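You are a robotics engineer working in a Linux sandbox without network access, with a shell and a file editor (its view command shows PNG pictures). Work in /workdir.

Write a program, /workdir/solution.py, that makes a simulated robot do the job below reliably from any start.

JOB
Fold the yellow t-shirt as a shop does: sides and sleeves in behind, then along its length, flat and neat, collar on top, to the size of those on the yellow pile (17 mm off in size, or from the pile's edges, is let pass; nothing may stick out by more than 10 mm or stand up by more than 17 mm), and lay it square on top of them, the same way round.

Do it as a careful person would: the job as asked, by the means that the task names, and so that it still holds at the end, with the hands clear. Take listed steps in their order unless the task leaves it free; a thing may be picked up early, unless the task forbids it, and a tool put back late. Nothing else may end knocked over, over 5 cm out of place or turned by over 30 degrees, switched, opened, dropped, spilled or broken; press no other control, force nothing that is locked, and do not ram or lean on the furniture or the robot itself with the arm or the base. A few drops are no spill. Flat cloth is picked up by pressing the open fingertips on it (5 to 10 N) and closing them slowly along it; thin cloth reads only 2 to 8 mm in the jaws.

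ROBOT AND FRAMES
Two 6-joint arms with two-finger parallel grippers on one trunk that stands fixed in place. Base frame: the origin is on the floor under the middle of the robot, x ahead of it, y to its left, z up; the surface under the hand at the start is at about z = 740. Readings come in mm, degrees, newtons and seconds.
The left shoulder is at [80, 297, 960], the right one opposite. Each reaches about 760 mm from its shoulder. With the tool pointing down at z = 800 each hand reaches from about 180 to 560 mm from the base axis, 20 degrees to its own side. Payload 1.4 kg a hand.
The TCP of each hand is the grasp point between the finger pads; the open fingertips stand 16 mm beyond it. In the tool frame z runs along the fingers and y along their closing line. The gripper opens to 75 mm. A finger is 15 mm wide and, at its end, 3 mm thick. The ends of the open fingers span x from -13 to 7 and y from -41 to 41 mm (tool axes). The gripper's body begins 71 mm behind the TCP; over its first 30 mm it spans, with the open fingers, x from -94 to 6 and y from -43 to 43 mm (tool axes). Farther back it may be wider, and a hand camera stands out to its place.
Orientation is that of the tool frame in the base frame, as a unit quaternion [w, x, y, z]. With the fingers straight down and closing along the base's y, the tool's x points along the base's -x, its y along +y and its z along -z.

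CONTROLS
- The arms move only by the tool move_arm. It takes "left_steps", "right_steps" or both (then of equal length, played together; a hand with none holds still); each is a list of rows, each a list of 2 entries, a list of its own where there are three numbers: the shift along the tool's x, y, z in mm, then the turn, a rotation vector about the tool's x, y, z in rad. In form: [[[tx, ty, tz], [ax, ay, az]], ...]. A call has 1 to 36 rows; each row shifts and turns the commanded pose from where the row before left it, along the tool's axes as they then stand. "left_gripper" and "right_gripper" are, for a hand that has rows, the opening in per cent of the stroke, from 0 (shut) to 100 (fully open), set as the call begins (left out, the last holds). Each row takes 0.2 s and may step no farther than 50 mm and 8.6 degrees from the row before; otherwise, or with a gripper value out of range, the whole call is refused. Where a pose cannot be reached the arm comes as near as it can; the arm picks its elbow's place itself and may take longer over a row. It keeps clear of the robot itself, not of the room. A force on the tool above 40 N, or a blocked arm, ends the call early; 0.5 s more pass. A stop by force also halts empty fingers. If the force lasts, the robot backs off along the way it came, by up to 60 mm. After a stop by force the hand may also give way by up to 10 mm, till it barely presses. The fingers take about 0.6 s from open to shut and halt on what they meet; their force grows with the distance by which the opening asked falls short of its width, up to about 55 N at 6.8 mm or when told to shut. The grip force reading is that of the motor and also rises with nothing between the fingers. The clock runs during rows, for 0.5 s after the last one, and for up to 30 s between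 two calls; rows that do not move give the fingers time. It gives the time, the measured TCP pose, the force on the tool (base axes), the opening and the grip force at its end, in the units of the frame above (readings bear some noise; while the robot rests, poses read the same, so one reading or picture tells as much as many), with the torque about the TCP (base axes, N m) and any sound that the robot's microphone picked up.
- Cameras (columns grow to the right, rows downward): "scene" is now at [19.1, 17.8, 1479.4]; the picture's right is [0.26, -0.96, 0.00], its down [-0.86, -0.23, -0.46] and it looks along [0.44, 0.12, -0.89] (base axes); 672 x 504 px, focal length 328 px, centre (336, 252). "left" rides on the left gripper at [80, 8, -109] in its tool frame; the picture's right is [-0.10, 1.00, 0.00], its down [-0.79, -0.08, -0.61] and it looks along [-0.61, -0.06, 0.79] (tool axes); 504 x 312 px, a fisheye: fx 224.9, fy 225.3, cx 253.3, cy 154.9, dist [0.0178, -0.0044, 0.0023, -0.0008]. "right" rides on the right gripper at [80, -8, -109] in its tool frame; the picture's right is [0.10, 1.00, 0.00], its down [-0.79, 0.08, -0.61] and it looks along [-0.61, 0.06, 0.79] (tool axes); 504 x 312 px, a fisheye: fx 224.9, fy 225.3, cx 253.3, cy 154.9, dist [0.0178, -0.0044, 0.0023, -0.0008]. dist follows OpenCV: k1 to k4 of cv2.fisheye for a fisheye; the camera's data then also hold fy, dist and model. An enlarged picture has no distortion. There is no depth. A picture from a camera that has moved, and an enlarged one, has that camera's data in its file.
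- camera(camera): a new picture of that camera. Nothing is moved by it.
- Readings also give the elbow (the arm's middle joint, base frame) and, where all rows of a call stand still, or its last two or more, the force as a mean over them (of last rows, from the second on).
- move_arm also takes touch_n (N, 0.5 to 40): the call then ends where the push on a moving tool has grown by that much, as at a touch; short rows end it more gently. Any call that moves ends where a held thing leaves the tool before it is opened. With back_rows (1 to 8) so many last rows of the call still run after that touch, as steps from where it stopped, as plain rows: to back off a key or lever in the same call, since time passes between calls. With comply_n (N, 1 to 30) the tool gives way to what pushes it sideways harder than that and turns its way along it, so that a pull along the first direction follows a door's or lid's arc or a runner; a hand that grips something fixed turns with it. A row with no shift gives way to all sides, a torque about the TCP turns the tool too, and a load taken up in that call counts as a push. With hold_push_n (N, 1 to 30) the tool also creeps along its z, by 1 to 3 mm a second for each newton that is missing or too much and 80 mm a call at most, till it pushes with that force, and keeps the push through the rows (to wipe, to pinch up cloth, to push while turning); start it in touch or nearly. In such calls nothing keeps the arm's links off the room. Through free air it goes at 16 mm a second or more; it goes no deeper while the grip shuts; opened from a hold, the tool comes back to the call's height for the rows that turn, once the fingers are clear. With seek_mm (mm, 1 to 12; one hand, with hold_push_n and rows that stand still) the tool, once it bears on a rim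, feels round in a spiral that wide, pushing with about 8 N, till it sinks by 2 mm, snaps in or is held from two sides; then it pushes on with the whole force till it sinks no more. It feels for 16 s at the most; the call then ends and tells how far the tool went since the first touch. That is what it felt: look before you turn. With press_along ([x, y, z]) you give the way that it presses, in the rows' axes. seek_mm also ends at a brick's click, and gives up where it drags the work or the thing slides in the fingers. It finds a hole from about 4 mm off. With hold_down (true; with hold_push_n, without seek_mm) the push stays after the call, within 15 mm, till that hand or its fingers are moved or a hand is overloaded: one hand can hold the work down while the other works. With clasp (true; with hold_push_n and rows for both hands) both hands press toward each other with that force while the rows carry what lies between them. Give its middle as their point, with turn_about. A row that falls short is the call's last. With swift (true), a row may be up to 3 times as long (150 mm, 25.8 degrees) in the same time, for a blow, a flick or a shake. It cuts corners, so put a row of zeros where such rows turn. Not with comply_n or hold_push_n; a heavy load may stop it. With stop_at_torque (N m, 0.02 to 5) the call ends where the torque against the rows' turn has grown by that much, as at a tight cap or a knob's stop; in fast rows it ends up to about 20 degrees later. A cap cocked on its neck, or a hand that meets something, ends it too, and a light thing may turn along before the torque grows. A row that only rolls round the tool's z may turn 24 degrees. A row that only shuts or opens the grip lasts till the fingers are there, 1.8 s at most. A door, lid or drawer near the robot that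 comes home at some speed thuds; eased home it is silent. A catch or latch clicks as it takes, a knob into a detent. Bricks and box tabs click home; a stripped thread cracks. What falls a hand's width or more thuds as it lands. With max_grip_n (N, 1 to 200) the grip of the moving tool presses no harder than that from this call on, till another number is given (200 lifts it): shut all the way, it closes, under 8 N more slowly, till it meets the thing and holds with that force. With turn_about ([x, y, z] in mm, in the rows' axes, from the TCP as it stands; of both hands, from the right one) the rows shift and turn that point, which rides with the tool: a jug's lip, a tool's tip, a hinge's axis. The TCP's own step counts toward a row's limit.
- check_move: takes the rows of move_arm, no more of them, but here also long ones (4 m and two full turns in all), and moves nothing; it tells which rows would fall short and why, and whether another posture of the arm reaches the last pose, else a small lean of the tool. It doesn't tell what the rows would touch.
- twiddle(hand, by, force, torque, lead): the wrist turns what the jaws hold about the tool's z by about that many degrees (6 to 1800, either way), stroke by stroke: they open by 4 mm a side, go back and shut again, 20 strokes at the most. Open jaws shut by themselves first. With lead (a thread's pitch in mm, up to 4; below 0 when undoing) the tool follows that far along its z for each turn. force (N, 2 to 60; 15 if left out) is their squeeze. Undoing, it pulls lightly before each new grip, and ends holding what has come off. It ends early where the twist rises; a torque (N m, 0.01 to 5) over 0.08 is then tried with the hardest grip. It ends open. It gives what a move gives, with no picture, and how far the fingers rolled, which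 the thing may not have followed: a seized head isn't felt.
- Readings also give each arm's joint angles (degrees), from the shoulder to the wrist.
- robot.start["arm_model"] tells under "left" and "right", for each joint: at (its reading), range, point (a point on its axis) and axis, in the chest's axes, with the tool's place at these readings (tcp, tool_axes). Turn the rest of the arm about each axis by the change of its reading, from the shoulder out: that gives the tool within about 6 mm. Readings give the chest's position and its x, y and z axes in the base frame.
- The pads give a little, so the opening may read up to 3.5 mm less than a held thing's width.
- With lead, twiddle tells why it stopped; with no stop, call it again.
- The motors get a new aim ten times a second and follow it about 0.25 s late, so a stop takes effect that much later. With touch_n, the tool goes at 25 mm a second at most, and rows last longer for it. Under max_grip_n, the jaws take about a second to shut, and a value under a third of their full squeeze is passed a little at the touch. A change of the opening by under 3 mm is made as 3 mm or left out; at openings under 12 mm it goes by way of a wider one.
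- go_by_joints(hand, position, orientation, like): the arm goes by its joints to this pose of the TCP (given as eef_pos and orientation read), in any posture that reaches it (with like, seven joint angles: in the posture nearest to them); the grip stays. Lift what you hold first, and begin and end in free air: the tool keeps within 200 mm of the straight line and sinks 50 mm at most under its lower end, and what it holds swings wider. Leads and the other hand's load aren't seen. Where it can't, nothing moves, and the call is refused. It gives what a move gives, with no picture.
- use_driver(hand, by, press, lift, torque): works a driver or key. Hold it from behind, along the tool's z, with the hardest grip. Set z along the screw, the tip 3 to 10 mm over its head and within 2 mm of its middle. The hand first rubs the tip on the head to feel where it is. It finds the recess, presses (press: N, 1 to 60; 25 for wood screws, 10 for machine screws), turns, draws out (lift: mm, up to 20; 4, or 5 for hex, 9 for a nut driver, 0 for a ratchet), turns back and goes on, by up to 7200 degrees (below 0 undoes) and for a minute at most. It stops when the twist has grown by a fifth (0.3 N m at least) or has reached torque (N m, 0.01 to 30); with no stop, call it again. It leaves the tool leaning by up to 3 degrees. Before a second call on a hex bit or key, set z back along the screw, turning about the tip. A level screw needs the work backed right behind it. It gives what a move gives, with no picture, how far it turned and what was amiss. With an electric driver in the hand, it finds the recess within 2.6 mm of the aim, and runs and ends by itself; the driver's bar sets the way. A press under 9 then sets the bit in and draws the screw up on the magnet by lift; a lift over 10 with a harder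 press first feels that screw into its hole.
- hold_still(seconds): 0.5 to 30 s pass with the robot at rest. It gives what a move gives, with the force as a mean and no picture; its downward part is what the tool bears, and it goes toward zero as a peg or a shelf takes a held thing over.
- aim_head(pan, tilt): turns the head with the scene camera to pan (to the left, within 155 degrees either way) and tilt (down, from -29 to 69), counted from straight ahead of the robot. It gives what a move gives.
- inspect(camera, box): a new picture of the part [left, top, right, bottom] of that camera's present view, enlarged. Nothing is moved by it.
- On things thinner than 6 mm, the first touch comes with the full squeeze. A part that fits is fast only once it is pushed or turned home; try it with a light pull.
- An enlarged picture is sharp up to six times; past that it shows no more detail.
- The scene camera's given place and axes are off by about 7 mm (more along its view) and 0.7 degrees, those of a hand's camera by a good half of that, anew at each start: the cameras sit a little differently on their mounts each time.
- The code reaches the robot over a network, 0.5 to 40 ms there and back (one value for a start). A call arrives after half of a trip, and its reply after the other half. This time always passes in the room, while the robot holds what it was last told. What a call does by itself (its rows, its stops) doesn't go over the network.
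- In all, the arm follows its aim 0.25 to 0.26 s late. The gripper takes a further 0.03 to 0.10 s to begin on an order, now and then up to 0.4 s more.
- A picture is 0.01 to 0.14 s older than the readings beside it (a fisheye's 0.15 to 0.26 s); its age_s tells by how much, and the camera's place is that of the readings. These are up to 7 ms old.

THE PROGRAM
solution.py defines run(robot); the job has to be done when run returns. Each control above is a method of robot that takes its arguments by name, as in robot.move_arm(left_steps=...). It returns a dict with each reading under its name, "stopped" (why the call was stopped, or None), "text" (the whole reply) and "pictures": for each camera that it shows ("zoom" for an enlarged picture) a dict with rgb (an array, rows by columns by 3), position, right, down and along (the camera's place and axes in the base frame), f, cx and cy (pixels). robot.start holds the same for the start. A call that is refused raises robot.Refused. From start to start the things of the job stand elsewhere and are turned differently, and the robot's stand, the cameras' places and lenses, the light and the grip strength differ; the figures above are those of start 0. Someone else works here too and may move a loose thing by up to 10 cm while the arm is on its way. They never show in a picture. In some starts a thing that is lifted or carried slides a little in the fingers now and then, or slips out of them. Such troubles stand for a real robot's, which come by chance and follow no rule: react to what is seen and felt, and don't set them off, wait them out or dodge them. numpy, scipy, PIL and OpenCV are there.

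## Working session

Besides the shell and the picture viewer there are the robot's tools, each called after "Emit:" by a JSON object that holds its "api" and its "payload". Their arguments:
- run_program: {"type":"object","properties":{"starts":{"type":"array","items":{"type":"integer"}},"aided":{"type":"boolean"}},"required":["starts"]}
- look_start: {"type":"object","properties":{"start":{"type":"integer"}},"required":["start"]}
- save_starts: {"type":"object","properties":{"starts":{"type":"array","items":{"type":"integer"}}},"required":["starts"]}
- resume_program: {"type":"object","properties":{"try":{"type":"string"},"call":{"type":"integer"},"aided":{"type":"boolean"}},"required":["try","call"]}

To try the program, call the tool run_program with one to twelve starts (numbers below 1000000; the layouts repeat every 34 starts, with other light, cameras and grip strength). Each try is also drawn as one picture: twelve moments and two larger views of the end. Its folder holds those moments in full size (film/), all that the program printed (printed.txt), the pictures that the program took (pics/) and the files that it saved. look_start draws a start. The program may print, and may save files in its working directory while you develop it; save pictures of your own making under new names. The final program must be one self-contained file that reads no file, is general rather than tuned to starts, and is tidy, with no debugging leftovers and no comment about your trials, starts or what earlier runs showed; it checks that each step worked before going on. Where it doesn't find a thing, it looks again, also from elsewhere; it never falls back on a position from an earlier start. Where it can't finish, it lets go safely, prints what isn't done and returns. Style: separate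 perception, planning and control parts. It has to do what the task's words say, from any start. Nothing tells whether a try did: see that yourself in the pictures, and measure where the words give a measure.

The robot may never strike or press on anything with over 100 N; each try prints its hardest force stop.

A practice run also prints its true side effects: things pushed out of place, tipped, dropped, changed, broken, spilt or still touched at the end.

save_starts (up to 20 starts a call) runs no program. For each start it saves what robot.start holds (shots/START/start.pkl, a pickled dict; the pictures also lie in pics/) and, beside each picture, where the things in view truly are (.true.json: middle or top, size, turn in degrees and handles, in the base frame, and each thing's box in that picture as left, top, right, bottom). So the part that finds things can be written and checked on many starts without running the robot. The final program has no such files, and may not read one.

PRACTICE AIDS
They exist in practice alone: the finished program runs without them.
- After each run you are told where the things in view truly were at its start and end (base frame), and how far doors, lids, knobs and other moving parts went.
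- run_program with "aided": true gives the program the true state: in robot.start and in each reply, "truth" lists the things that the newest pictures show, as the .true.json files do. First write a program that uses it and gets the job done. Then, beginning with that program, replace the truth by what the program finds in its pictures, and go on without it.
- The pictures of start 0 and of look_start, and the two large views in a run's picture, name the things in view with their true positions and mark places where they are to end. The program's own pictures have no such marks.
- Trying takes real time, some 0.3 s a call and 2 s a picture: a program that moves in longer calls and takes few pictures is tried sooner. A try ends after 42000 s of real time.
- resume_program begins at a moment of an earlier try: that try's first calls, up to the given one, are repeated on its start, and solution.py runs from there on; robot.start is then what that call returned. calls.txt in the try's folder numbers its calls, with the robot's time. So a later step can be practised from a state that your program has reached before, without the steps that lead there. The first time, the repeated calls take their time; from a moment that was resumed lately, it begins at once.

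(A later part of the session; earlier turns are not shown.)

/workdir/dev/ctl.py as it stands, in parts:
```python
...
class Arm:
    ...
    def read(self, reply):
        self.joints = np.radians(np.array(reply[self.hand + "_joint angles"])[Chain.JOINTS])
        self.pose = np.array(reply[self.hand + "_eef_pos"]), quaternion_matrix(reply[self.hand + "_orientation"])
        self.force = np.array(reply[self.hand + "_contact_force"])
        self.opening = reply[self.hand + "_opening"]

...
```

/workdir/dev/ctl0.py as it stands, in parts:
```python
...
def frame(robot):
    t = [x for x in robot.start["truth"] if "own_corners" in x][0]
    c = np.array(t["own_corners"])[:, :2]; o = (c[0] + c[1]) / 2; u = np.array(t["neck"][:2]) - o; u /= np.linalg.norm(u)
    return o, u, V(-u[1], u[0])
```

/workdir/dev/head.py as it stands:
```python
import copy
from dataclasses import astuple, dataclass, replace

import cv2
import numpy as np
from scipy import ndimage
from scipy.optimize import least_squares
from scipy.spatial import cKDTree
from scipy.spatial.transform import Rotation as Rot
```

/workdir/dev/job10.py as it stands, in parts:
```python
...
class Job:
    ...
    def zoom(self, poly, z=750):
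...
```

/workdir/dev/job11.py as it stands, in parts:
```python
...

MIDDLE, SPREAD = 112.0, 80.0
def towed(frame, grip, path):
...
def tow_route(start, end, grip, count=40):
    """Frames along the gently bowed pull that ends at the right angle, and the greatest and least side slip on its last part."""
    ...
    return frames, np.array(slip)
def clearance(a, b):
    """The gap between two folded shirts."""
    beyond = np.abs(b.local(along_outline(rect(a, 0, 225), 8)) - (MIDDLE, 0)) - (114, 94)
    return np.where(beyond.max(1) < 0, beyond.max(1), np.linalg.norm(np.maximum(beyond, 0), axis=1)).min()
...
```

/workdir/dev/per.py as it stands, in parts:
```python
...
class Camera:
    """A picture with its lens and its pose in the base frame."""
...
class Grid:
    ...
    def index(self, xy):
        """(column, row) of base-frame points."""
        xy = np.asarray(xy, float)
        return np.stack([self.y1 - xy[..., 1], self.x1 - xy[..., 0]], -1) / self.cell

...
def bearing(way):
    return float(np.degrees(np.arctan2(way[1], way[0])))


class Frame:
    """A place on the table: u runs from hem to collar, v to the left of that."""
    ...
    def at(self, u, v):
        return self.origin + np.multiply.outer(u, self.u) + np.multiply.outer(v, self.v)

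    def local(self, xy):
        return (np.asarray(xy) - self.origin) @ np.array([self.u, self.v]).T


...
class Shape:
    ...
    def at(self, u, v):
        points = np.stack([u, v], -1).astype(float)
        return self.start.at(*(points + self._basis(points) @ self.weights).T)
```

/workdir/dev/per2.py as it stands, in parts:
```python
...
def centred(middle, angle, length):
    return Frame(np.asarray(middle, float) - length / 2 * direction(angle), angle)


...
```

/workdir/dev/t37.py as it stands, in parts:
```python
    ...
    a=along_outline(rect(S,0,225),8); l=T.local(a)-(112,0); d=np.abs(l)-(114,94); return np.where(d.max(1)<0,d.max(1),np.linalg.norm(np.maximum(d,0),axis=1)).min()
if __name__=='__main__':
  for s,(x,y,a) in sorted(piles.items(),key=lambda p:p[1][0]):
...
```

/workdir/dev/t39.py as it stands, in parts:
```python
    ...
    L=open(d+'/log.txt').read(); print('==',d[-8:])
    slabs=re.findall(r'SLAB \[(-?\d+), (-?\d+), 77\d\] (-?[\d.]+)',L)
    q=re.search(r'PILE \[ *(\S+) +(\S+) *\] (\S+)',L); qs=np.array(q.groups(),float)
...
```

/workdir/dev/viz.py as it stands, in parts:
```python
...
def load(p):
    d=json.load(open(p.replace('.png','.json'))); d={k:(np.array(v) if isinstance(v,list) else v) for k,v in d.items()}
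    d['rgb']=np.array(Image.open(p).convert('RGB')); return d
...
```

```bash
cd /workdir/dev; cat viz.py | head -30; cat > off.py <<'E'
"""offline access to the drags of runs 025/026"""
import sys,glob,json,re,pickle,os,numpy as np,cv2
from PIL import Image
D='/workdir/dev/'
for f in ('head.py','per.py','kin.py','per2.py','per3.py'): exec(open(D+f).read())
np.set_printoptions(precision=1,suppress=True,linewidth=200)
def wrap(d): return (d+180)%360-180
def rect(frame,u0,u1,half=94.5): return frame.at(np.array([u0,u0,u1,u1],float),np.array([half,-half,-half,half]))
def cam(f):
    j=json.load(open(f[:-4]+'.json')); j['rgb']=np.array(Image.open(f).convert('RGB')); return Camera(j)
def drags(run):
    for d in sorted(glob.glob(f'/workdir/runs/{run}_start*'),key=lambda p:int(p.split('start')[-1].split('_')[0])):
        L=open(d+'/log.txt').read()
        fs=[f for f in sorted(glob.glob(d+'/pics/*zoom.png')) if json.load(open(f[:-4]+'.json'))['position'][2]>1300]
        truths=re.findall(r'TRUTH top (\d+) own .* neck (\S.*?\]|None) corners (\[\[.*\]\])',L)
        yield d,L,fs,truths
E
python3 - <<'E'
exec(open('/workdir/dev/off.py').read())
for run in ('025','026'):
    for d,L,fs,tr in drags(run): print(d[-12:],len(fs),len(tr),re.findall(r'^\[(\w)\]|^(\d):',L,re.M)[-8:], re.search(r'drag at.*',L).group(0)[:110] if 'drag at' in L else '')
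E
sed -n '/def drag/,/def survey/p' job10.py | head -50
```

```text
import numpy as np, cv2, json, glob, os, sys
from PIL import Image
def load(p):
    d=json.load(open(p.replace('.png','.json'))); d={k:(np.array(v) if isinstance(v,list) else v) for k,v in d.items()}
    d['rgb']=np.array(Image.open(p).convert('RGB')); return d
def project(c,P):
    d=np.asarray(P,float)-c['position']; x,y,z=d@c['right'],d@c['down'],d@c['along']
    if c.get('model')=='fisheye':
        r=np.hypot(x,y)+1e-9; th=np.arctan2(r,z); k=c['dist']; td=th*(1+k[0]*th**2+k[1]*th**4+k[2]*th**6+k[3]*th**8)
        return np.stack([c['cx']+c['f']*td*x/r,c['cy']+c['fy']*td*y/r],-1)
    return np.stack([c['cx']+c['f']*x/z,c['cy']+c['f']*y/z],-1)
def top(c,x0=100,x1=900,y0=-700,y1=600,z=742,s=1.0,grid=True):
    X,Y=np.meshgrid(np.arange(x1,x0,-s),np.arange(y1,y0,-s),indexing='ij')
    uv=project(c,np.stack([X,Y,np.full_like(X,z)],-1)).astype(np.float32)
    im=cv2.remap(c['rgb'],uv[...,0]-.5,uv[...,1]-.5,cv2.INTER_LINEAR)
    if grid:
        for x in range(-200,1300,100):
            for y in range(-1000,1000,100):
                cv2.drawMarker(im,(int((y1-y)/s),int((x1-x)/s)),(0,0,255),cv2.MARKER_CROSS,7)
            cv2.putText(im,str(x),(0,int((x1-x)/s)),0,.4,(0,0,255))
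        for y in range(-1000,1000,100): cv2.putText(im,str(y),(int((y1-y)/s),10),0,.4,(0,0,255))
    return im
def sheet(ims,out,cols=3,w=None):
    ims=[np.array(Image.open(i).convert('RGB')) if isinstance(i,str) else i for i in ims]
    if w: ims=[cv2.resize(i,(w,int(i.shape[0]*w/i.shape[1])),interpolation=cv2.INTER_AREA) for i in ims]
    W=max(i.shape[1] for i in ims);H=max(i.shape[0] for i in ims);rows=(len(ims)+cols-1)//cols
    S=np.zeros((rows*H,cols*W,3),np.uint8)
    for k,i in enumerate(ims): S[k//cols*H:k//cols*H+i.shape[0],k%cols*W:k%cols*W+i.shape[1]]=i
    Image.fromarray(S).save(out)
def last(): return sorted(glob.glob('/workdir/runs/*'),key=lambda p:int(os.path.basename(p).split('_')[0]))[-1]
/025_start44 14 14 [('', '2'), ('', '3'), ('', '5'), ('', '7'), ('a', ''), ('b', ''), ('c', ''), ('d', '')] drag at 50 grip [ 43.6 -53. ] span 337 turn -3 slip [-2.1 -1.7 -1.4 -1.2 -1. ] end 0.0 T [ 220.5 -347. ] 29.5
/025_start88 14 14 [('', '2'), ('', '3'), ('', '5'), ('', '7'), ('a', ''), ('b', ''), ('c', ''), ('d', '')] drag at 158 grip [162.5 -42. ] span 351 turn -2 slip [-30.7 -13.   -1.1   6.7  11.5] end 0.0 T [ 428.4 -326. ]
025_start126 14 14 [('', '2'), ('', '3'), ('', '5'), ('', '7'), ('a', ''), ('b', ''), ('c', ''), ('d', '')] drag at 158 grip [165.7 -47. ] span 339 turn -2 slip [-19.5  -8.3  -1.    3.8   6.9] end 0.0 T [ 432.7 -376.7]
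025_start166 14 14 [('', '2'), ('', '3'), ('', '5'), ('', '7'), ('a', ''), ('b', ''), ('c', ''), ('d', '')] drag at 158 grip [162.1 -44. ] span 339 turn -3 slip [-23.1 -10.2  -1.6   4.    7.6] end 0.0 T [ 393.5 -303.5]
025_start202 14 14 [('', '2'), ('', '3'), ('', '5'), ('', '7'), ('a', ''), ('b', ''), ('c', ''), ('d', '')] drag at 158 grip [161. -25.] span 336 turn -2 slip [-64.9 -31.9  -5.5  14.5  25.7] end -4.2 T [ 337.4 -278.4] 
025_start206 14 14 [('', '2'), ('', '3'), ('', '5'), ('', '7'), ('a', ''), ('b', ''), ('c', ''), ('d', '')] drag at 50 grip [ 38.4 -68. ] span 329 turn 2 slip [-12.8  -4.5   1.1   4.9   7.3] end 0.0 T [ 280.8 -285.2] -
025_start257 14 14 [('', '2'), ('', '3'), ('', '5'), ('', '7'), ('a', ''), ('b', ''), ('c', ''), ('d', '')] drag at 50 grip [ 34.7 -49. ] span 330 turn -26 slip [ 16.5   0.2 -12.6 -22.2 -27.4] end -0.0 T [ 282.  -396.1
025_start272 14 14 [('', '2'), ('', '3'), ('', '5'), ('', '7'), ('a', ''), ('b', ''), ('c', ''), ('d', '')] drag at 50 grip [ 45.3 -53. ] span 350 turn -2 slip [-0.8 -0.8 -0.8 -0.9 -0.9] end -0.0 T [ 253.8 -411.1] 20.8
025_start311 14 14 [('', '2'), ('', '3'), ('', '5'), ('', '7'), ('a', ''), ('b', ''), ('c', ''), ('d', '')] drag at 50 grip [ 58.9 -58. ] span 332 turn -13 slip [-35.8 -18.3  -6.5   1.3   6.3] end 0.0 T [ 268.6 -509.6]
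025_start354 14 14 [('', '2'), ('', '3'), ('', '5'), ('', '7'), ('a', ''), ('b', ''), ('c', ''), ('d', '')] drag at 50 grip [ 47.8 -43. ] span 359 turn 3 slip [ 30.9  12.9   1.2  -6.3 -10.9] end -0.0 T [ 159.4 -371.5] 
025_start390 14 14 [('', '2'), ('', '3'), ('', '5'), ('', '7'), ('a', ''), ('b', ''), ('c', ''), ('d', '')] drag at 50 grip [ 40.6 -58. ] span 319 turn -20 slip [  1.8  -5.  -10.  -13.4 -15.6] end 0.0 T [ 372.1 -506.6]
025_start425 14 14 [('', '2'), ('', '3'), ('', '5'), ('', '7'), ('a', ''), ('b', ''), ('c', ''), ('d', '')] drag at 50 grip [ 46. -51.] span 349 turn 7 slip [9.  5.5 3.2 1.8 0.9] end -0.0 T [ 279.7 -550.9] 28.4
026_start462 15 15 [('', '2'), ('', '3'), ('', '5'), ('', '7'), ('b', ''), ('d', ''), ('e', ''), ('f', '')] drag at 158 grip [155.4 -61.1] span 332 turn -1 slip [-3.2 -2.  -1.3 -0.8 -0.4] end -2.0 T [ 410.8 -311.2] -16
026_start508 15 15 [('', '2'), ('', '3'), ('', '5'), ('', '7'), ('b', ''), ('d', ''), ('e', ''), ('f', '')] drag at 144 grip [142.8 -58.5] span 259 turn -0 slip [-1.1 -1.3 -1.5 -1.6 -1.7] end -2.0 T [ 326.4 -290.2] -11
026_start534 15 15 [('', '2'), ('', '3'), ('', '5'), ('', '7'), ('b', ''), ('d', ''), ('e', ''), ('f', '')] drag at 158 grip [151.7 -67.1] span 339 turn -5 slip [ 21.1   6.7  -3.1  -9.8 -13.9] end -2.0 T [ 417.9 -371.1
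026_start551 15 15 [('', '2'), ('', '3'), ('', '5'), ('', '7'), ('b', ''), ('d', ''), ('e', ''), ('f', '')] drag at 50 grip [ 33.4 -64.6] span 342 turn -2 slip [15.2  6.1  0.2 -3.7 -6.1] end 2.0 T [ 178.5 -350. ] -27.2
026_start590 15 15 [('', '2'), ('', '3'), ('', '5'), ('', '7'), ('b', ''), ('d', ''), ('e', ''), ('f', '')] drag at 50 grip [ 37.  -65.7] span 333 turn -35 slip [-13.6 -14.8 -15.9 -16.8 -17.3] end 2.0 T [ 250.6 -302.2]
026_start637 15 15 [('', '2'), ('', '3'), ('', '5'), ('', '7'), ('b', ''), ('d', ''), ('e', ''), ('f', '')] drag at 50 grip [ 41.5 -77.4] span 324 turn -37 slip [-38.  -26.2 -18.  -12.5  -8.8] end 2.0 T [ 257.  -319.4]
026_start651 15 15 [('', '2'), ('', '3'), ('', '5'), ('', '7'), ('b', ''), ('d', ''), ('e', ''), ('f', '')] drag at 50 grip [ 43.4 -79.9] span 311 turn -18 slip [-11.2  -9.5  -8.3  -7.6  -7. ] end 2.0 T [ 263.5 -489.4]
026_start696 15 15 [('', '2'), ('', '3'), ('', '5'), ('', '7'), ('b', ''), ('d', ''), ('e', ''), ('f', '')] drag at 50 grip [ 36.2 -71. ] span 328 turn -36 slip [-20.3 -18.3 -17.1 -16.4 -15.9] end 2.0 T [ 347.7 -488.5]
026_start731 15 15 [('', '2'), ('', '3'), ('', '5'), ('', '7'), ('b', ''), ('d', ''), ('e', ''), ('f', '')] drag at 50 grip [ 43.1 -65.2] span 353 turn 2 slip [-21.   -7.3   1.7   7.6  11.1] end 2.0 T [ 263.7 -560.2] 2
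026_start751 15 15 [('', '2'), ('', '3'), ('', '5'), ('', '7'), ('b', ''), ('d', ''), ('e', ''), ('f', '')] drag at 50 grip [ 39.4 -66.2] span 337 turn -24 slip [-16.6 -13.  -10.7  -9.2  -8.2] end 2.0 T [ 252.  -389.1]
026_start804 15 15 [('', '2'), ('', '3'), ('', '5'), ('', '7'), ('b', ''), ('d', ''), ('e', ''), ('f', '')] drag at 50 grip [ 38.1 -65.1] span 347 turn -3 slip [-2.4 -1.3 -0.6 -0.1  0.2] end 2.0 T [ 215.2 -385. ] 1.8 c
026_start844 15 15 [('', '2'), ('', '3'), ('', '5'), ('', '7'), ('b', ''), ('d', ''), ('e', ''), ('f', '')] drag at 50 grip [ 38.1 -60.1] span 340 turn -2 slip [ 1.4  0.5 -0.1 -0.5 -0.8] end 2.0 T [ 192.3 -524. ] 6.4 c
    def drag(self, K, at, length, edges, Q, mask, field, top, tilt, mark):
        m = self.m; h = "right"; arm = m.arms[h]
        T = centred(Q.at(110, 0), Q.angle, length)
        edge = float(np.interp(at, *edges["right"]))
        got = self.side_pinch(K, at, edge, field)
        grip = np.array([got[0] + 6 * np.sign(at - MIDDLE), edge + 41]); lever = grip - (MIDDLE, 0)
        ring = K.local(self.view.contour(mask)); model = np.c_[ring, outward_normals(ring, 5)][(ring - (MIDDLE, 0)) @ lever / np.linalg.norm(lever) < -20][::2]
        frames, slip = tow_route(K, T, grip)
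        table = np.array([(*F.at(*grip), F.angle) for F in frames]); gone = np.r_[0, np.cumsum(np.linalg.norm(np.diff(table[:, :2], axis=0), axis=1))]; span = gone[-1]
        note(f"  drag at {at:.0f} grip {grip} span {span:.0f} turn {T.angle - K.angle:.0f} slip {slip[::8]} end {frames[-1].angle - T.angle:.1f} T {T.origin} {T.angle:.1f}")
        def place(left):
            x, y, angle = (np.interp(span - left, gone, c) for c in table.T)
            return Frame((x, y) - Frame((0, 0), angle).at(*grip), angle)
        def height(left): return np.interp(left, (0, 12, 26, 45, 280, 320, 400), (59, 76, 96, top, top, 76, 24))
        def goal(left): F = place(left); return {h: Goal(above(F.at(*grip), height(left)), F.angle, 14, np.interp(height(left), (24, 58), (20, tilt)), slack=0.25, floor=TABLE_Z + 36)}
        def route(a, b): return [goal(left) for left in np.linspace(a, b, int((a - b) / 24) + 2)[1:]]
        def check(tag, guess, z=810):
            state(m, tag, [h])
            camera = self.zoom(rect(T, -70, 300, 200), 800); P, score = mark.find(camera, guess, z)
            note(f"  PRINT {tag} {T.local(P.at(length / 2, 0)) - (length / 2, 0)} {P.angle - T.angle:.1f} score {score:.2f} grip in it {P.local(arm.tip[:2])} planned {guess.angle - T.angle:.1f}")
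            keep(tag, View([camera]), Q, [rect(Q, -6, 223)], z=800, u=(-60, 280), v=(-150, 220))
        m.glide([{h: arm.goal.but(UP * 26, tilt=20)}, goal(span - 8)] + route(span - 8, 190), step=30); state(m, "a", [h])
        guess = place(190 - 25); view = View([self.zoom(rect(guess, -70, 300, 230))], 750)
        found = view.blob(rect(guess, 20, 200, 60))
        if found is not None:
            H, share = follow_edges(view, found, model, guess, 30, 12)
            note(f"  TRAIL {guess.local(H.at(112, 0)) - (112, 0)} {H.angle - guess.angle:.1f} share {share:.2f} planned {guess.angle - T.angle:.1f}")
            keep("a", view, guess, [H.at(*model[:, :2].T)[i:i + 1] for i in range(0, len(model), 2)], z=750, u=(-60, 280), v=(-220, 150))
        m.glide(route(190, 90), step=30); check("b", place(75), 815)
        m.glide(route(90, 45) + [goal(26), goal(12)], step=25); check("c", place(8), 813)
        lag = (arm.goal.tip - arm.tip) * (0.7, 0.7, 0)
        m.glide([{h: goal(0)[h].but(lag)}], step=12); check("d", T)
        self.let_go(T)
        return T
    def survey(self, P, z, name):
```

```bash
cd /workdir/dev; cat > t43.py <<'E'
exec(open('/workdir/dev/off.py').read())
src=open('/workdir/dev/job11.py').read(); exec(src[src.index('MIDDLE, SPREAD'):src.index('def clearance')])
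def fl(s): return np.array(s.split(),float)
DATA=[]
for run in ('025','026'):
  for d,L,fs,tr in drags(run):
    if 'drag at 50' not in L or d[-3:] in('651','354'): continue
    m=re.search(r'^7: at \[([^]]*)\] (\S+).* end (\d+)',L,re.M); K=Frame(fl(m[1]),float(m[2])); length=float(m[3])
    m=re.search(r'drag at 50 grip \[([^]]*)\].* T \[([^]]*)\] (\S+)',L); grip=fl(m[1]); T=Frame(fl(m[2]),float(m[3]))
    m=re.findall(r'got \[([^]]*)\] edge (\S+)',L)[-1]; got,edge=fl(m[0]),float(m[1])
    pull=np.array([got[0]-6,edge+41])
    frames,slip=tow_route(K,centred(T.at(length/2,0),T.angle+(2 if run=='026' else 0),length),pull)
    slabs=re.findall(r'SLAB \[(-?\d+), (-?\d+), 77\d\] (-?[\d.]+)',L); p0=np.array(slabs[0],float); P=Frame(p0[:2],p0[2])
    seen=T.at(length/2-2,0)-p0[:2]
    tags=['7']+(list('abcd') if run=='025' else list('bdef'))
    tips={t:fl(re.search(r'\[%s\].*\n +r tip=\[([^]]*)\]'%t,L)[1]) for t in tags[1:]}
    C={}
    for t,k in zip(tags,range(9,14)):
        c=np.array(eval(tr[k][2]),float); l=P.local(c[:,:2]); a=(K.angle-P.angle) if t=='7' else 0
        q=Frame(l.mean(0),a).local(l); o=np.argsort(np.arctan2(q[:,1],q[:,0])); C[t]=(np.c_[l[o],c[o,2]],np.r_[P.local(eval(tr[k][1])[:2]),eval(tr[k][1])[2]])
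    DATA.append(dict(run=run,d=d,K=K,T=T,P=P,length=length,grip=grip,got=got,edge=edge,frames=frames,slip=slip,tips=tips,C=C,fs=dict(zip(tags+['6'][:run=='026'],fs[9:])),seen=seen))
if __name__=='__main__':
  for e in DATA:
    P=e['P']; print(e['d'][-12:],'turn',round(e['T'].angle-e['K'].angle),'slip',e['slip'][[0,20,-1]],'grip',e['grip'],'got',e['got'],e['edge'],e['length'])
    for t,(c,n) in e['C'].items():
        tip=P.local(e['tips'][t][:2]-e['seen']) if t!='7' else P.local(e['K'].at(*e['got'])-e['seen'])
        tail=c[1:3,:2].mean(0); w=tail-tip
        print('   ',t,'tip',tip,'tail',tail,'dist %.0f bearing %.1f'%(np.linalg.norm(w),bearing(w)),'far-left %.0f %.1f'%(np.linalg.norm(c[2,:2]-tip),bearing(c[2,:2]-tip)),'z',c[:,2],'neck',n)
E
python3 t43.py
```

```text
/025_start44 turn -3 slip [-2.2 -1.2 -0.9] grip [ 43.6 -53. ] got [ 49.6 -70.7] -94.0 230.0
    7 tip [205.7 133.9] tail [227.8  85.6] dist 53 bearing -65.4 far-left 44 39.0 z [851. 742. 753. 762.] neck [224.3  64.5 742. ]
    a tip [79.1 60.4] tail [152.3  32.7] dist 78 bearing -20.7 far-left 115 33.1 z [849. 764. 755. 771.] neck [160.3  27.6 749. ]
    b tip [-0.1  2.3] tail [114.3  -3.1] dist 115 bearing -2.7 far-left 152 35.9 z [827. 774. 792. 786.] neck [122.9  -5.1 767. ]
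    c tip [-60.7 -46.8] tail [112.8  -5.6] dist 178 bearing 13.3 far-left 225 36.9 z [809. 774. 795. 789.] neck [121.9  -6.9 770. ]
    d tip [-68.9 -51.7] tail [113.   -5.2] dist 188 bearing 14.3 far-left 235 36.8 z [783. 769. 794. 786.] neck [121.9  -6.9 769. ]
025_start206 turn 2 slip [-12.8   3.1   8.6] grip [ 38.4 -68. ] got [ 44.4 -87.4] -109.0 259.0
    7 tip [170.2 118. ] tail [207.7  67.4] dist 63 bearing -53.5 far-left 57 27.5 z [844. 771. 767. 749.] neck [208.7  73.8 742. ]
    a tip [43.4 62.9] tail [143.8  50.6] dist 101 bearing -7.0 far-left 124 35.5 z [845. 785. 761. 773.] neck [140.5  58.1 757. ]
    b tip [-31.6  -2.6] tail [97.4 15.8] dist 130 bearing 8.1 far-left 163 41.8 z [824. 783. 805. 792.] neck [103.4  32.1 783. ]
    c tip [-81.1 -59.1] tail [92.3 15.7] dist 189 bearing 23.3 far-left 229 45.5 z [810. 783. 807. 791.] neck [ 98.1  32.9 783. ]
    d tip [-87.8 -68. ] tail [90.5 14.7] dist 197 bearing 24.9 far-left 238 46.0 z [802. 783. 807. 789.] neck [ 96.2  32.5 783. ]
025_start257 turn -26 slip [ 16.6 -18.  -28. ] grip [ 34.7 -49. ] got [ 40.7 -62.9] -90.0 221.0
    7 tip [171.3 139.1] tail [228.8  89.4] dist 76 bearing -40.8 far-left 60 29.6 z [831. 758. 754. 764.] neck [230.6  98.8 742. ]
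    a tip [88.9 25.7] tail [170.9  16.1] dist 83 bearing -6.7 far-left 115 37.5 z [842. 754. 761. 791.] neck [167.   28.8 742. ]
    b tip [ 12.5 -28.2] tail [106.1 -13.2] dist 95 bearing 9.1 far-left 150 48.6 z [823. 784. 788. 792.] neck [121.3 -19.3 778. ]
    c tip [-66.2 -45.5] tail [106.6 -13. ] dist 176 bearing 10.7 far-left 220 36.1 z [805. 782. 788. 793.] neck [121.3 -19.3 778. ]
    d tip [-67.9 -50.5] tail [106.6 -13. ] dist 178 bearing 12.1 far-left 224 36.9 z [793. 782. 788. 791.] neck [121.3 -19.3 778. ]
025_start272 turn -2 slip [-0.9 -0.8 -0.8] grip [ 45.3 -53. ] got [ 51.3 -64.5] -94.0 225.0
    7 tip [212.4 156.6] tail [216.7  63.2] dist 94 bearing -87.4 far-left 26 -30.5 z [850. 776. 752. 755.] neck [218.   57.9 742. ]
    a tip [78.4 67. ] tail [158.8  38.5] dist 85 bearing -19.5 far-left 100 31.5 z [853. 791. 748. 765.] neck [148.1  35.5 745. ]
    b tip [4.4 4.6] tail [108.3  -2.2] dist 104 bearing -3.7 far-left 135 36.1 z [829. 790. 798. 789.] neck [117.5   4.1 778. ]
    c tip [-54.7 -47.8] tail [103.6  -4.7] dist 164 bearing 15.2 far-left 208 38.4 z [816. 791. 799. 790.] neck [114.2   1.  782. ]
    d tip [-63.7 -53.4] tail [105.1  -3.7] dist 176 bearing 16.4 far-left 219 38.1 z [794. 796. 799. 790.] neck [114.2   1.  782. ]
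025_start311 turn -13 slip [-35.8  -2.2   9.1] grip [ 58.9 -58. ] got [ 64.9 -68.2] -99.0 231.0
    7 tip [204.9 143.6] tail [227.5 117. ] dist 35 bearing -49.6 far-left 58 54.7 z [844. 742. 752. 755.] neck [222.7  94.4 742. ]
    a tip [80.2 80.4] tail [149.6  67. ] dist 71 bearing -11.0 far-left 109 44.3 z [833. 759. 754. 759.] neck [149.1  62.1 742. ]
    b tip [ 6.7 12.9] tail [122.6  30.4] dist 117 bearing 8.6 far-left 153 45.6 z [814. 771. 790. 796.] neck [121.9  26.  764. ]
    c tip [-36.3 -48.6] tail [118.  22.] dist 170 bearing 24.6 far-left 219 47.9 z [802. 777. 797. 797.] neck [121.6  17.4 771. ]
    d tip [-49.8 -54.4] tail [118.  22.] dist 184 bearing 24.5 far-left 232 46.4 z [801. 776. 795. 795.] neck [120.6  17.1 771. ]
025_start390 turn -20 slip [  1.6 -11.8 -16.3] grip [ 40.6 -58. ] got [ 46.6 -70.1] -99.0 223.0
    7 tip [171.9 142.9] tail [212.9  83. ] dist 73 bearing -55.6 far-left 70 29.2 z [833. 752. 752. 775.] neck [224.1  71.9 742. ]
    a tip [82.6 48.7] tail [158.5  17.7] dist 82 bearing -22.3 far-left 113 31.7 z [837. 770. 748. 784.] neck [152.3   7.4 744. ]
    b tip [  9.4 -13.5] tail [116.3 -15.1] dist 107 bearing -0.9 far-left 151 38.3 z [817. 772. 790. 800.] neck [123.5 -25.6 769. ]
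    c tip [-52.  -61.4] tail [108.5 -23.5] dist 165 bearing 13.3 far-left 221 36.8 z [804. 778. 793. 809.] neck [119.3 -33.9 777. ]
    d tip [-72.6 -53.3] tail [109.2 -23.1] dist 184 bearing 9.4 far-left 234 32.0 z [793. 776. 792. 810.] neck [119.3 -33.9 777. ]
025_start425 turn 7 slip [8.9 2.4 0.3] grip [ 46. -51.] got [ 52.  -66.5] -92.0 226.0
    7 tip [210.  153.2] tail [206.4  40.9] dist 112 bearing -91.9 far-left 63 -44.5 z [839. 749. 757. 761.] neck [224.4  47.2 742. ]
    a tip [79.4 71.5] tail [175.2   2.5] dist 118 bearing -35.7 far-left 107 -4.6 z [847. 779. 751. 774.] neck [155.5  -7.9 760. ]
    b tip [3.2 9.7] tail [124.8 -35.8] dist 130 bearing -20.5 far-left 138 14.4 z [819. 777. 758. 803.] neck [109.  -59.1 768. ]
    c tip [-54.  -46.8] tail [121.6 -40.8] dist 176 bearing 1.9 far-left 207 24.6 z [810. 782. 766. 805.] neck [107.5 -66.2 772. ]
    d tip [-66.  -50.4] tail [121.3 -40.2] dist 188 bearing 3.1 far-left 218 24.2 z [801. 776. 765. 804.] neck [108.8 -65.8 771. ]
026_start551 turn -2 slip [15.1 -1.9 -7.3] grip [ 33.4 -64.6] got [ 45.4 -69.6] -91.0 252.0
    7 tip [183.2 147.1] tail [378.7 216. ] dist 207 bearing 19.4 far-left 231 37.0 z [762. 741. 745. 758.] neck [361.4 233.5 742. ]
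    b tip [-17.3 -19.2] tail [170.3  18.3] dist 191 bearing 11.3 far-left 224 29.6 z [856. 745. 742. 794.] neck [162.  41. 742.]
    d tip [-85.8 -62.5] tail [123.   -4.7] dist 217 bearing 15.5 far-left 248 34.4 z [816. 761. 785. 804.] neck [127.4   5.4 768. ]
    e tip [-95.4 -61.6] tail [117.  -11.6] dist 218 bearing 13.2 far-left 248 32.4 z [816. 764. 786. 802.] neck [123.9  -0.8 772. ]
    f tip [-98.6 -54.4] tail [118.3 -30.6] dist 218 bearing 6.3 far-left 246 23.2 z [812. 768. 775. 803.] neck [119.5  -9.8 780. ]
026_start590 turn -35 slip [-13.6 -16.4 -17.1] grip [ 37.  -65.7] got [ 49.  -70.7] -92.0 227.0
    7 tip [201.4 142.4] tail [292.3 302.2] dist 184 bearing 60.4 far-left 234 82.2 z [751. 745. 756. 755.] neck [300.4 306.2 742. ]
    b tip [ 12.4 -28.9] tail [154.2  47.1] dist 161 bearing 28.2 far-left 216 49.3 z [858. 759. 762. 792.] neck [146.8  35.3 742. ]
    d tip [-64.9 -62.6] tail [107.8  -3.9] dist 182 bearing 18.8 far-left 232 41.1 z [811. 773. 802. 794.] neck [120.4  -6.2 775. ]
    e tip [-80.3 -66.1] tail [ 97.9 -11.7] dist 186 bearing 17.0 far-left 234 39.3 z [808. 779. 804. 793.] neck [112.7 -14.3 783. ]
    f tip [-75.  -59.8] tail [ 97.7 -11.2] dist 179 bearing 15.7 far-left 227 39.2 z [809. 779. 802. 793.] neck [111.8 -14.7 783. ]
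026_start637 turn -37 slip [-38.  -15.   -6.6] grip [ 41.5 -77.4] got [ 53.5 -82.4] -100.0 229.0
    7 tip [204.9 130.5] tail [285.2 290.6] dist 179 bearing 63.4 far-left 234 84.4 z [750. 747. 762. 749.] neck [291.  300.3 742. ]
    b tip [  7.3 -24. ] tail [150.4  39.6] dist 157 bearing 24.0 far-left 218 45.9 z [845. 769. 759. 765.] neck [147.   38.7 742. ]
    d tip [-59.7 -74.1] tail [107.9  -3. ] dist 182 bearing 23.0 far-left 234 44.2 z [807. 785. 805. 799.] neck [119.3   0.9 780. ]
    e tip [-76.7 -75. ] tail [94.1 -9.5] dist 183 bearing 21.0 far-left 234 43.7 z [804. 789. 782. 798.] neck [110.3  -8.6 783. ]
    f tip [-73.4 -73.6] tail [ 97.7 -13.8] dist 181 bearing 19.3 far-left 231 41.3 z [807. 787. 807. 799.] neck [109.4  -8.8 783. ]
026_start696 turn -36 slip [-20.2 -16.8 -15.4] grip [ 36.2 -71. ] got [ 48.2 -76. ] -98.0 222.0
    7 tip [195.1 143.1] tail [279.6 300.8] dist 179 bearing 61.8 far-left 220 83.2 z [754. 744. 768. 757.] neck [291.1 303.6 742. ]
    b tip [ 11.1 -28.6] tail [147.1  36. ] dist 150 bearing 25.4 far-left 203 48.0 z [838. 754. 773. 774.] neck [142.6  22.2 742. ]
    d tip [-62.6 -69.8] tail [105.7  -1.6] dist 182 bearing 22.0 far-left 224 43.6 z [815. 783. 803. 796.] neck [116.9 -10.6 781. ]
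    e tip [-68.8 -70.7] tail [101.4  -6.7] dist 182 bearing 20.6 far-left 224 42.4 z [812. 786. 804. 795.] neck [112.5 -15.7 783. ]
    f tip [-75.8 -66.4] tail [ 95.6 -11.5] dist 180 bearing 17.8 far-left 221 40.1 z [816. 787. 803. 793.] neck [107.2 -20.5 783. ]
026_start731 turn 2 slip [-21.    5.   12.9] grip [ 43.1 -65.2] got [ 55.1 -70.2] -99.0 234.0
    7 tip [212.8 142.9] tail [369.  211.5] dist 171 bearing 23.7 far-left 213 46.7 z [744. 748. 779. 751.] neck [379.6 204.8 742. ]
    b tip [-14.9   1.4] tail [151.2  70.3] dist 180 bearing 22.5 far-left 218 42.5 z [856. 766. 766. 759.] neck [139.8  43.5 751. ]
    d tip [-61.7 -63. ] tail [107.   29.8] dist 193 bearing 28.8 far-left 238 48.9 z [810. 783. 809. 793.] neck [116.8  19.4 778. ]
    e tip [-80.3 -63.6] tail [95.8 11.9] dist 192 bearing 23.2 far-left 236 43.5 z [807. 784. 814. 792.] neck [107.8   0.4 784. ]
    f tip [-85.9 -76.2] tail [88.4  1.1] dist 191 bearing 23.9 far-left 235 44.1 z [813. 784. 815. 794.] neck [100.4  -9.2 784. ]
026_start751 turn -24 slip [-16.6  -9.8  -7.5] grip [ 39.4 -66.2] got [ 51.4 -71.2] -91.0 228.0
    7 tip [214.7 137.6] tail [336.4 268.8] dist 179 bearing 47.1 far-left 224 68.0 z [771. 747. 742. 758.] neck [342.4 272.7 742. ]
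    b tip [ 11.9 -25.1] tail [173.  -13.7] dist 162 bearing 4.1 far-left 213 26.6 z [843. 755. 751. 786.] neck [178.8 -20.8 742. ]
    d tip [-62.7 -64.8] tail [123.4 -31.1] dist 189 bearing 10.3 far-left 236 31.0 z [796. 769. 790. 790.] neck [122.1 -34.  764. ]
    e tip [-71.6 -66. ] tail [111.1 -33.3] dist 186 bearing 10.1 far-left 231 31.9 z [800. 775. 791. 789.] neck [119.7 -37.7 774. ]
    f tip [-81.8 -50.6] tail [ 97.  -38.8] dist 179 bearing 3.7 far-left 226 26.3 z [799. 777. 794. 795.] neck [109.8 -45.7 783. ]
026_start804 turn -3 slip [-2.5 -0.3  0.3] grip [ 38.1 -65.1] got [ 50.1 -70.1] -90.0 221.0
    7 tip [223. 134.] tail [376.2 213.6] dist 173 bearing 27.4 far-left 223 46.6 z [742. 753. 755. 761.] neck [386.  200.1 742. ]
    b tip [ 1.1 -9.8] tail [154.3  29.5] dist 158 bearing 14.4 far-left 212 35.0 z [847. 763. 751. 787.] neck [169.2  19.2 755. ]
    d tip [-64.9 -59.9] tail [118.9  -4.7] dist 192 bearing 16.7 far-left 238 36.5 z [803. 785. 792. 803.] neck [125.5 -12.6 768. ]
    e tip [-84.6 -65. ] tail [101.1 -20.3] dist 191 bearing 13.5 far-left 237 33.8 z [805. 787. 796. 801.] neck [114.7 -27.  782. ]
    f tip [-83.7 -67.3] tail [ 96.5 -21.6] dist 186 bearing 14.2 far-left 233 35.0 z [808. 785. 795. 801.] neck [111.6 -29.9 783. ]
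026_start844 turn -2 slip [ 1.3 -0.3 -0.8] grip [ 38.1 -60.1] got [ 50.1 -65.1] -91.0 229.0
    7 tip [204.4 147. ] tail [363.4 218.7] dist 174 bearing 24.3 far-left 221 47.5 z [754. 742. 755. 753.] neck [375.5 224.  742. ]
    b tip [ 0.6 -7.7] tail [141.   35.5] dist 147 bearing 17.1 far-left 205 40.6 z [845. 759. 750. 759.] neck [147.5  35.8 742. ]
    d tip [-62.3 -58.6] tail [112.4   2.8] dist 185 bearing 19.3 far-left 228 41.5 z [800. 776. 801. 791.] neck [120.2   5.5 767. ]
    e tip [-81.8 -73.9] tail [ 94.5 -15. ] dist 186 bearing 18.5 far-left 228 41.2 z [804. 783. 805. 794.] neck [110.4 -11.6 783. ]
    f tip [-85.6 -69.5] tail [ 91.7 -17.7] dist 185 bearing 16.3 far-left 226 39.6 z [802. 784. 804. 792.] neck [107.1 -14.3 783. ]
```

```bash
cd /workdir/dev; ls -la; cat mk.sh; wc -l head.py per.py per2.py per3.py kin.py ctl.py dbg.py job11.py p19.py fake.py
```

```text
total 1596
drwxr-xr-x 2 agent agent   4096 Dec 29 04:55 .
drwxr-xr-x 8 agent agent   4096 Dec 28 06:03 ..
-rw-r--r-- 1 agent agent   2309 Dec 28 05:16 base.py
-rw-r--r-- 1 agent agent 957351 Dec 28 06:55 coll.pkl
-rw-r--r-- 1 agent agent  15602 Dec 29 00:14 ctl.py
-rw-r--r-- 1 agent agent   3960 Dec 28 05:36 ctl0.py
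-rw-r--r-- 1 agent agent  14362 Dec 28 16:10 ctl1.py
-rw-r--r-- 1 agent agent   1497 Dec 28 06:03 dbg.py
-rw-r--r-- 1 agent agent   3083 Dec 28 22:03 fake.py
-rw-r--r-- 1 agent agent   1528 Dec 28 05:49 fit1.py
-rw-r--r-- 1 agent agent   1279 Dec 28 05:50 fit2.py
-rw-r--r-- 1 agent agent   1256 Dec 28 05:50 fit3.py
-rw-r--r-- 1 agent agent    572 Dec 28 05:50 fit4.py
-rw-r--r-- 1 agent agent   1381 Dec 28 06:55 fit5.py
-rw-r--r-- 1 agent agent   1825 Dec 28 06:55 fit6.py
-rw-r--r-- 1 agent agent   1464 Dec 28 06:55 fit7.py
-rw-r--r-- 1 agent agent   1123 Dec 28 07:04 fit8.py
-rw-r--r-- 1 agent agent   1276 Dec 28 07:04 fit9.py
-rw-r--r-- 1 agent agent    248 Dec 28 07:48 head.py
-rw-r--r-- 1 agent agent   7731 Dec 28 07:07 job0.py
-rw-r--r-- 1 agent agent  11730 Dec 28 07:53 job1.py
-rw-r--r-- 1 agent agent  23505 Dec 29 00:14 job10.py
-rw-r--r-- 1 agent agent  25923 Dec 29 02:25 job11.py
-rw-r--r-- 1 agent agent  16595 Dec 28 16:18 job2.py
-rw-r--r-- 1 agent agent   6353 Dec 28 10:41 job3.py
-rw-r--r-- 1 agent agent   6700 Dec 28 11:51 job4.py
-rw-r--r-- 1 agent agent   6316 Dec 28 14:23 job5.py
-rw-r--r-- 1 agent agent  10037 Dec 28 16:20 job6.py
-rw-r--r-- 1 agent agent  10812 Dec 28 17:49 job7.py
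-rw-r--r-- 1 agent agent  15190 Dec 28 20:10 job8.py
-rw-r--r-- 1 agent agent  18548 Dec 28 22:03 job9.py
-rw-r--r-- 1 agent agent  10284 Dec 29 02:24 kin.py
-rw-r--r-- 1 agent agent   6844 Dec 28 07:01 kin0.py
-rw-r--r-- 1 agent agent   9518 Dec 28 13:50 kin1.py
-rw-r--r-- 1 agent agent   9851 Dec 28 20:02 kin2.py
-rw-r--r-- 1 agent agent   9979 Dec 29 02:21 kin3.py
-rwxr-xr-x 1 agent agent    127 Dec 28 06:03 mk.sh
-rw-r--r-- 1 agent agent    961 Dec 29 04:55 off.py
-rw-r--r-- 1 agent agent   3599 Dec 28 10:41 p10.py
-rw-r--r-- 1 agent agent   4530 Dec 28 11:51 p11.py
-rw-r--r-- 1 agent agent   3844 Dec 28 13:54 p12.py
-rw-r--r-- 1 agent agent   1195 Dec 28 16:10 p13.py
-rw-r--r-- 1 agent agent   4568 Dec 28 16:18 p14.py
-rw-r--r-- 1 agent agent   4410 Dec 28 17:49 p15.py
-rw-r--r-- 1 agent agent   3235 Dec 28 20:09 p16.py
-rw-r--r-- 1 agent agent   3249 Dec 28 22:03 p17.py
-rw-r--r-- 1 agent agent   3446 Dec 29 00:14 p18.py
-rw-r--r-- 1 agent agent   3480 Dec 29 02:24 p19.py
-rw-r--r-- 1 agent agent    900 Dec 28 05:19 p2.py
-rw-r--r-- 1 agent agent   1137 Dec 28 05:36 p3.py
-rw-r--r-- 1 agent agent   1365 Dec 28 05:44 p4.py
-rw-r--r-- 1 agent agent   9198 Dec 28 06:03 p5.py
-rw-r--r-- 1 agent agent   2858 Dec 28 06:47 p6.py
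-rw-r--r-- 1 agent agent   1963 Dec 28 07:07 p7.py
-rw-r--r-- 1 agent agent   2473 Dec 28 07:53 p8.py
-rw-r--r-- 1 agent agent   2985 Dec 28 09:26 p9.py
-rw-r--r-- 1 agent agent   1028 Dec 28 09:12 p9a.py
-rw-r--r-- 1 agent agent  16890 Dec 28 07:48 per.py
-rw-r--r-- 1 agent agent   3066 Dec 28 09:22 per2.py
-rw-r--r-- 1 agent agent   3819 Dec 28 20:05 per3.py
-rw-r--r-- 1 agent agent    765 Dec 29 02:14 pk.py
-rw-r--r-- 1 agent agent   1302 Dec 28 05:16 probe1.py
-rw-r--r-- 1 agent agent    653 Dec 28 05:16 reach.py
-rw-r--r-- 1 agent agent   4364 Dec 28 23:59 stereo.py
-rw-r--r-- 1 agent agent   1320 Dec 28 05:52 t1.py
-rw-r--r-- 1 agent agent    819 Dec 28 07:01 t10.py
-rw-r--r-- 1 agent agent   1028 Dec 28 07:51 t11.py
-rw-r--r-- 1 agent agent   1329 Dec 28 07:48 t12.py
-rw-r--r-- 1 agent agent    948 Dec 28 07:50 t13.py
-rw-r--r-- 1 agent agent   1304 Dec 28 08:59 t14.py
-rw-r--r-- 1 agent agent    785 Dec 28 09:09 t15.py
-rw-r--r-- 1 agent agent   1328 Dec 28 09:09 t16.py
-rw-r--r-- 1 agent agent   1111 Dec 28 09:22 t17.py
-rw-r--r-- 1 agent agent   1053 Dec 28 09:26 t18.py
-rw-r--r-- 1 agent agent    895 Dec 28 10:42 t19.py
-rw-r--r-- 1 agent agent   1264 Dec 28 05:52 t2.py
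-rw-r--r-- 1 agent agent   1529 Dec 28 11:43 t20.py
-rw-r--r-- 1 agent agent   1345 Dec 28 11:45 t21.py
-rw-r--r-- 1 agent agent   1336 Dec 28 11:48 t22.py
-rw-r--r-- 1 agent agent   1403 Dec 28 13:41 t23.py
-rw-r--r-- 1 agent agent    771 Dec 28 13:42 t24.py
-rw-r--r-- 1 agent agent    853 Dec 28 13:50 t25.py
-rw-r--r-- 1 agent agent    673 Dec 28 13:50 t26.py
-rw-r--r-- 1 agent agent    590 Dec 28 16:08 t27.py
-rw-r--r-- 1 agent agent   1655 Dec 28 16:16 t28.py
-rw-r--r-- 1 agent agent   1019 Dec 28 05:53 t3.py
-rw-r--r-- 1 agent agent   1217 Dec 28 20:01 t30.py
-rw-r--r-- 1 agent agent   1228 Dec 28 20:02 t31.py
-rw-r--r-- 1 agent agent    983 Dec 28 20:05 t32.py
-rw-r--r-- 1 agent agent    514 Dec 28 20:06 t33.py
-rw-r--r-- 1 agent agent   1169 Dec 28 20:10 t34.py
-rw-r--r-- 1 agent agent   1085 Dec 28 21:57 t35.py
-rw-r--r-- 1 agent agent    756 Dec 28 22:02 t36.py
-rw-r--r-- 1 agent agent   1460 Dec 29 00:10 t37.py
-rw-r--r-- 1 agent agent    640 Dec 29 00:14 t38.py
-rw-r--r-- 1 agent agent   1876 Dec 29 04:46 t39.py
-rw-r--r-- 1 agent agent   1389 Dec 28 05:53 t4.py
-rw-r--r-- 1 agent agent    939 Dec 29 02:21 t40.py
-rw-r--r-- 1 agent agent    369 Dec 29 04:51 t41.py
-rw-r--r-- 1 agent agent    577 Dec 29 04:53 t42.py
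-rw-r--r-- 1 agent agent   2143 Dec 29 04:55 t43.py
-rw-r--r-- 1 agent agent    679 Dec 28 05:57 t5.py
-rw-r--r-- 1 agent agent    622 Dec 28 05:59 t6.py
-rw-r--r-- 1 agent agent   1168 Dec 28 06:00 t7.py
-rw-r--r-- 1 agent agent    361 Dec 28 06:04 t8.py
-rw-r--r-- 1 agent agent    883 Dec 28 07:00 t9.py
-rw-r--r-- 1 agent agent    946 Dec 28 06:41 tops.py
-rw-r--r-- 1 agent agent   3129 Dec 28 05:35 viz.py
-rw-r--r-- 1 agent agent    650 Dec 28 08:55 zs.py
#!/bin/sh
cd /workdir/dev; cat head.py per.py kin.py ctl.py dbg.py "$@" > ../solution.py; python3 -m py_compile ../solution.py
    9 head.py
  358 per.py
   57 per2.py
   71 per3.py
  199 kin.py
  300 ctl.py
   24 dbg.py
  353 job11.py
   53 p19.py
   54 fake.py
 1478 total
```

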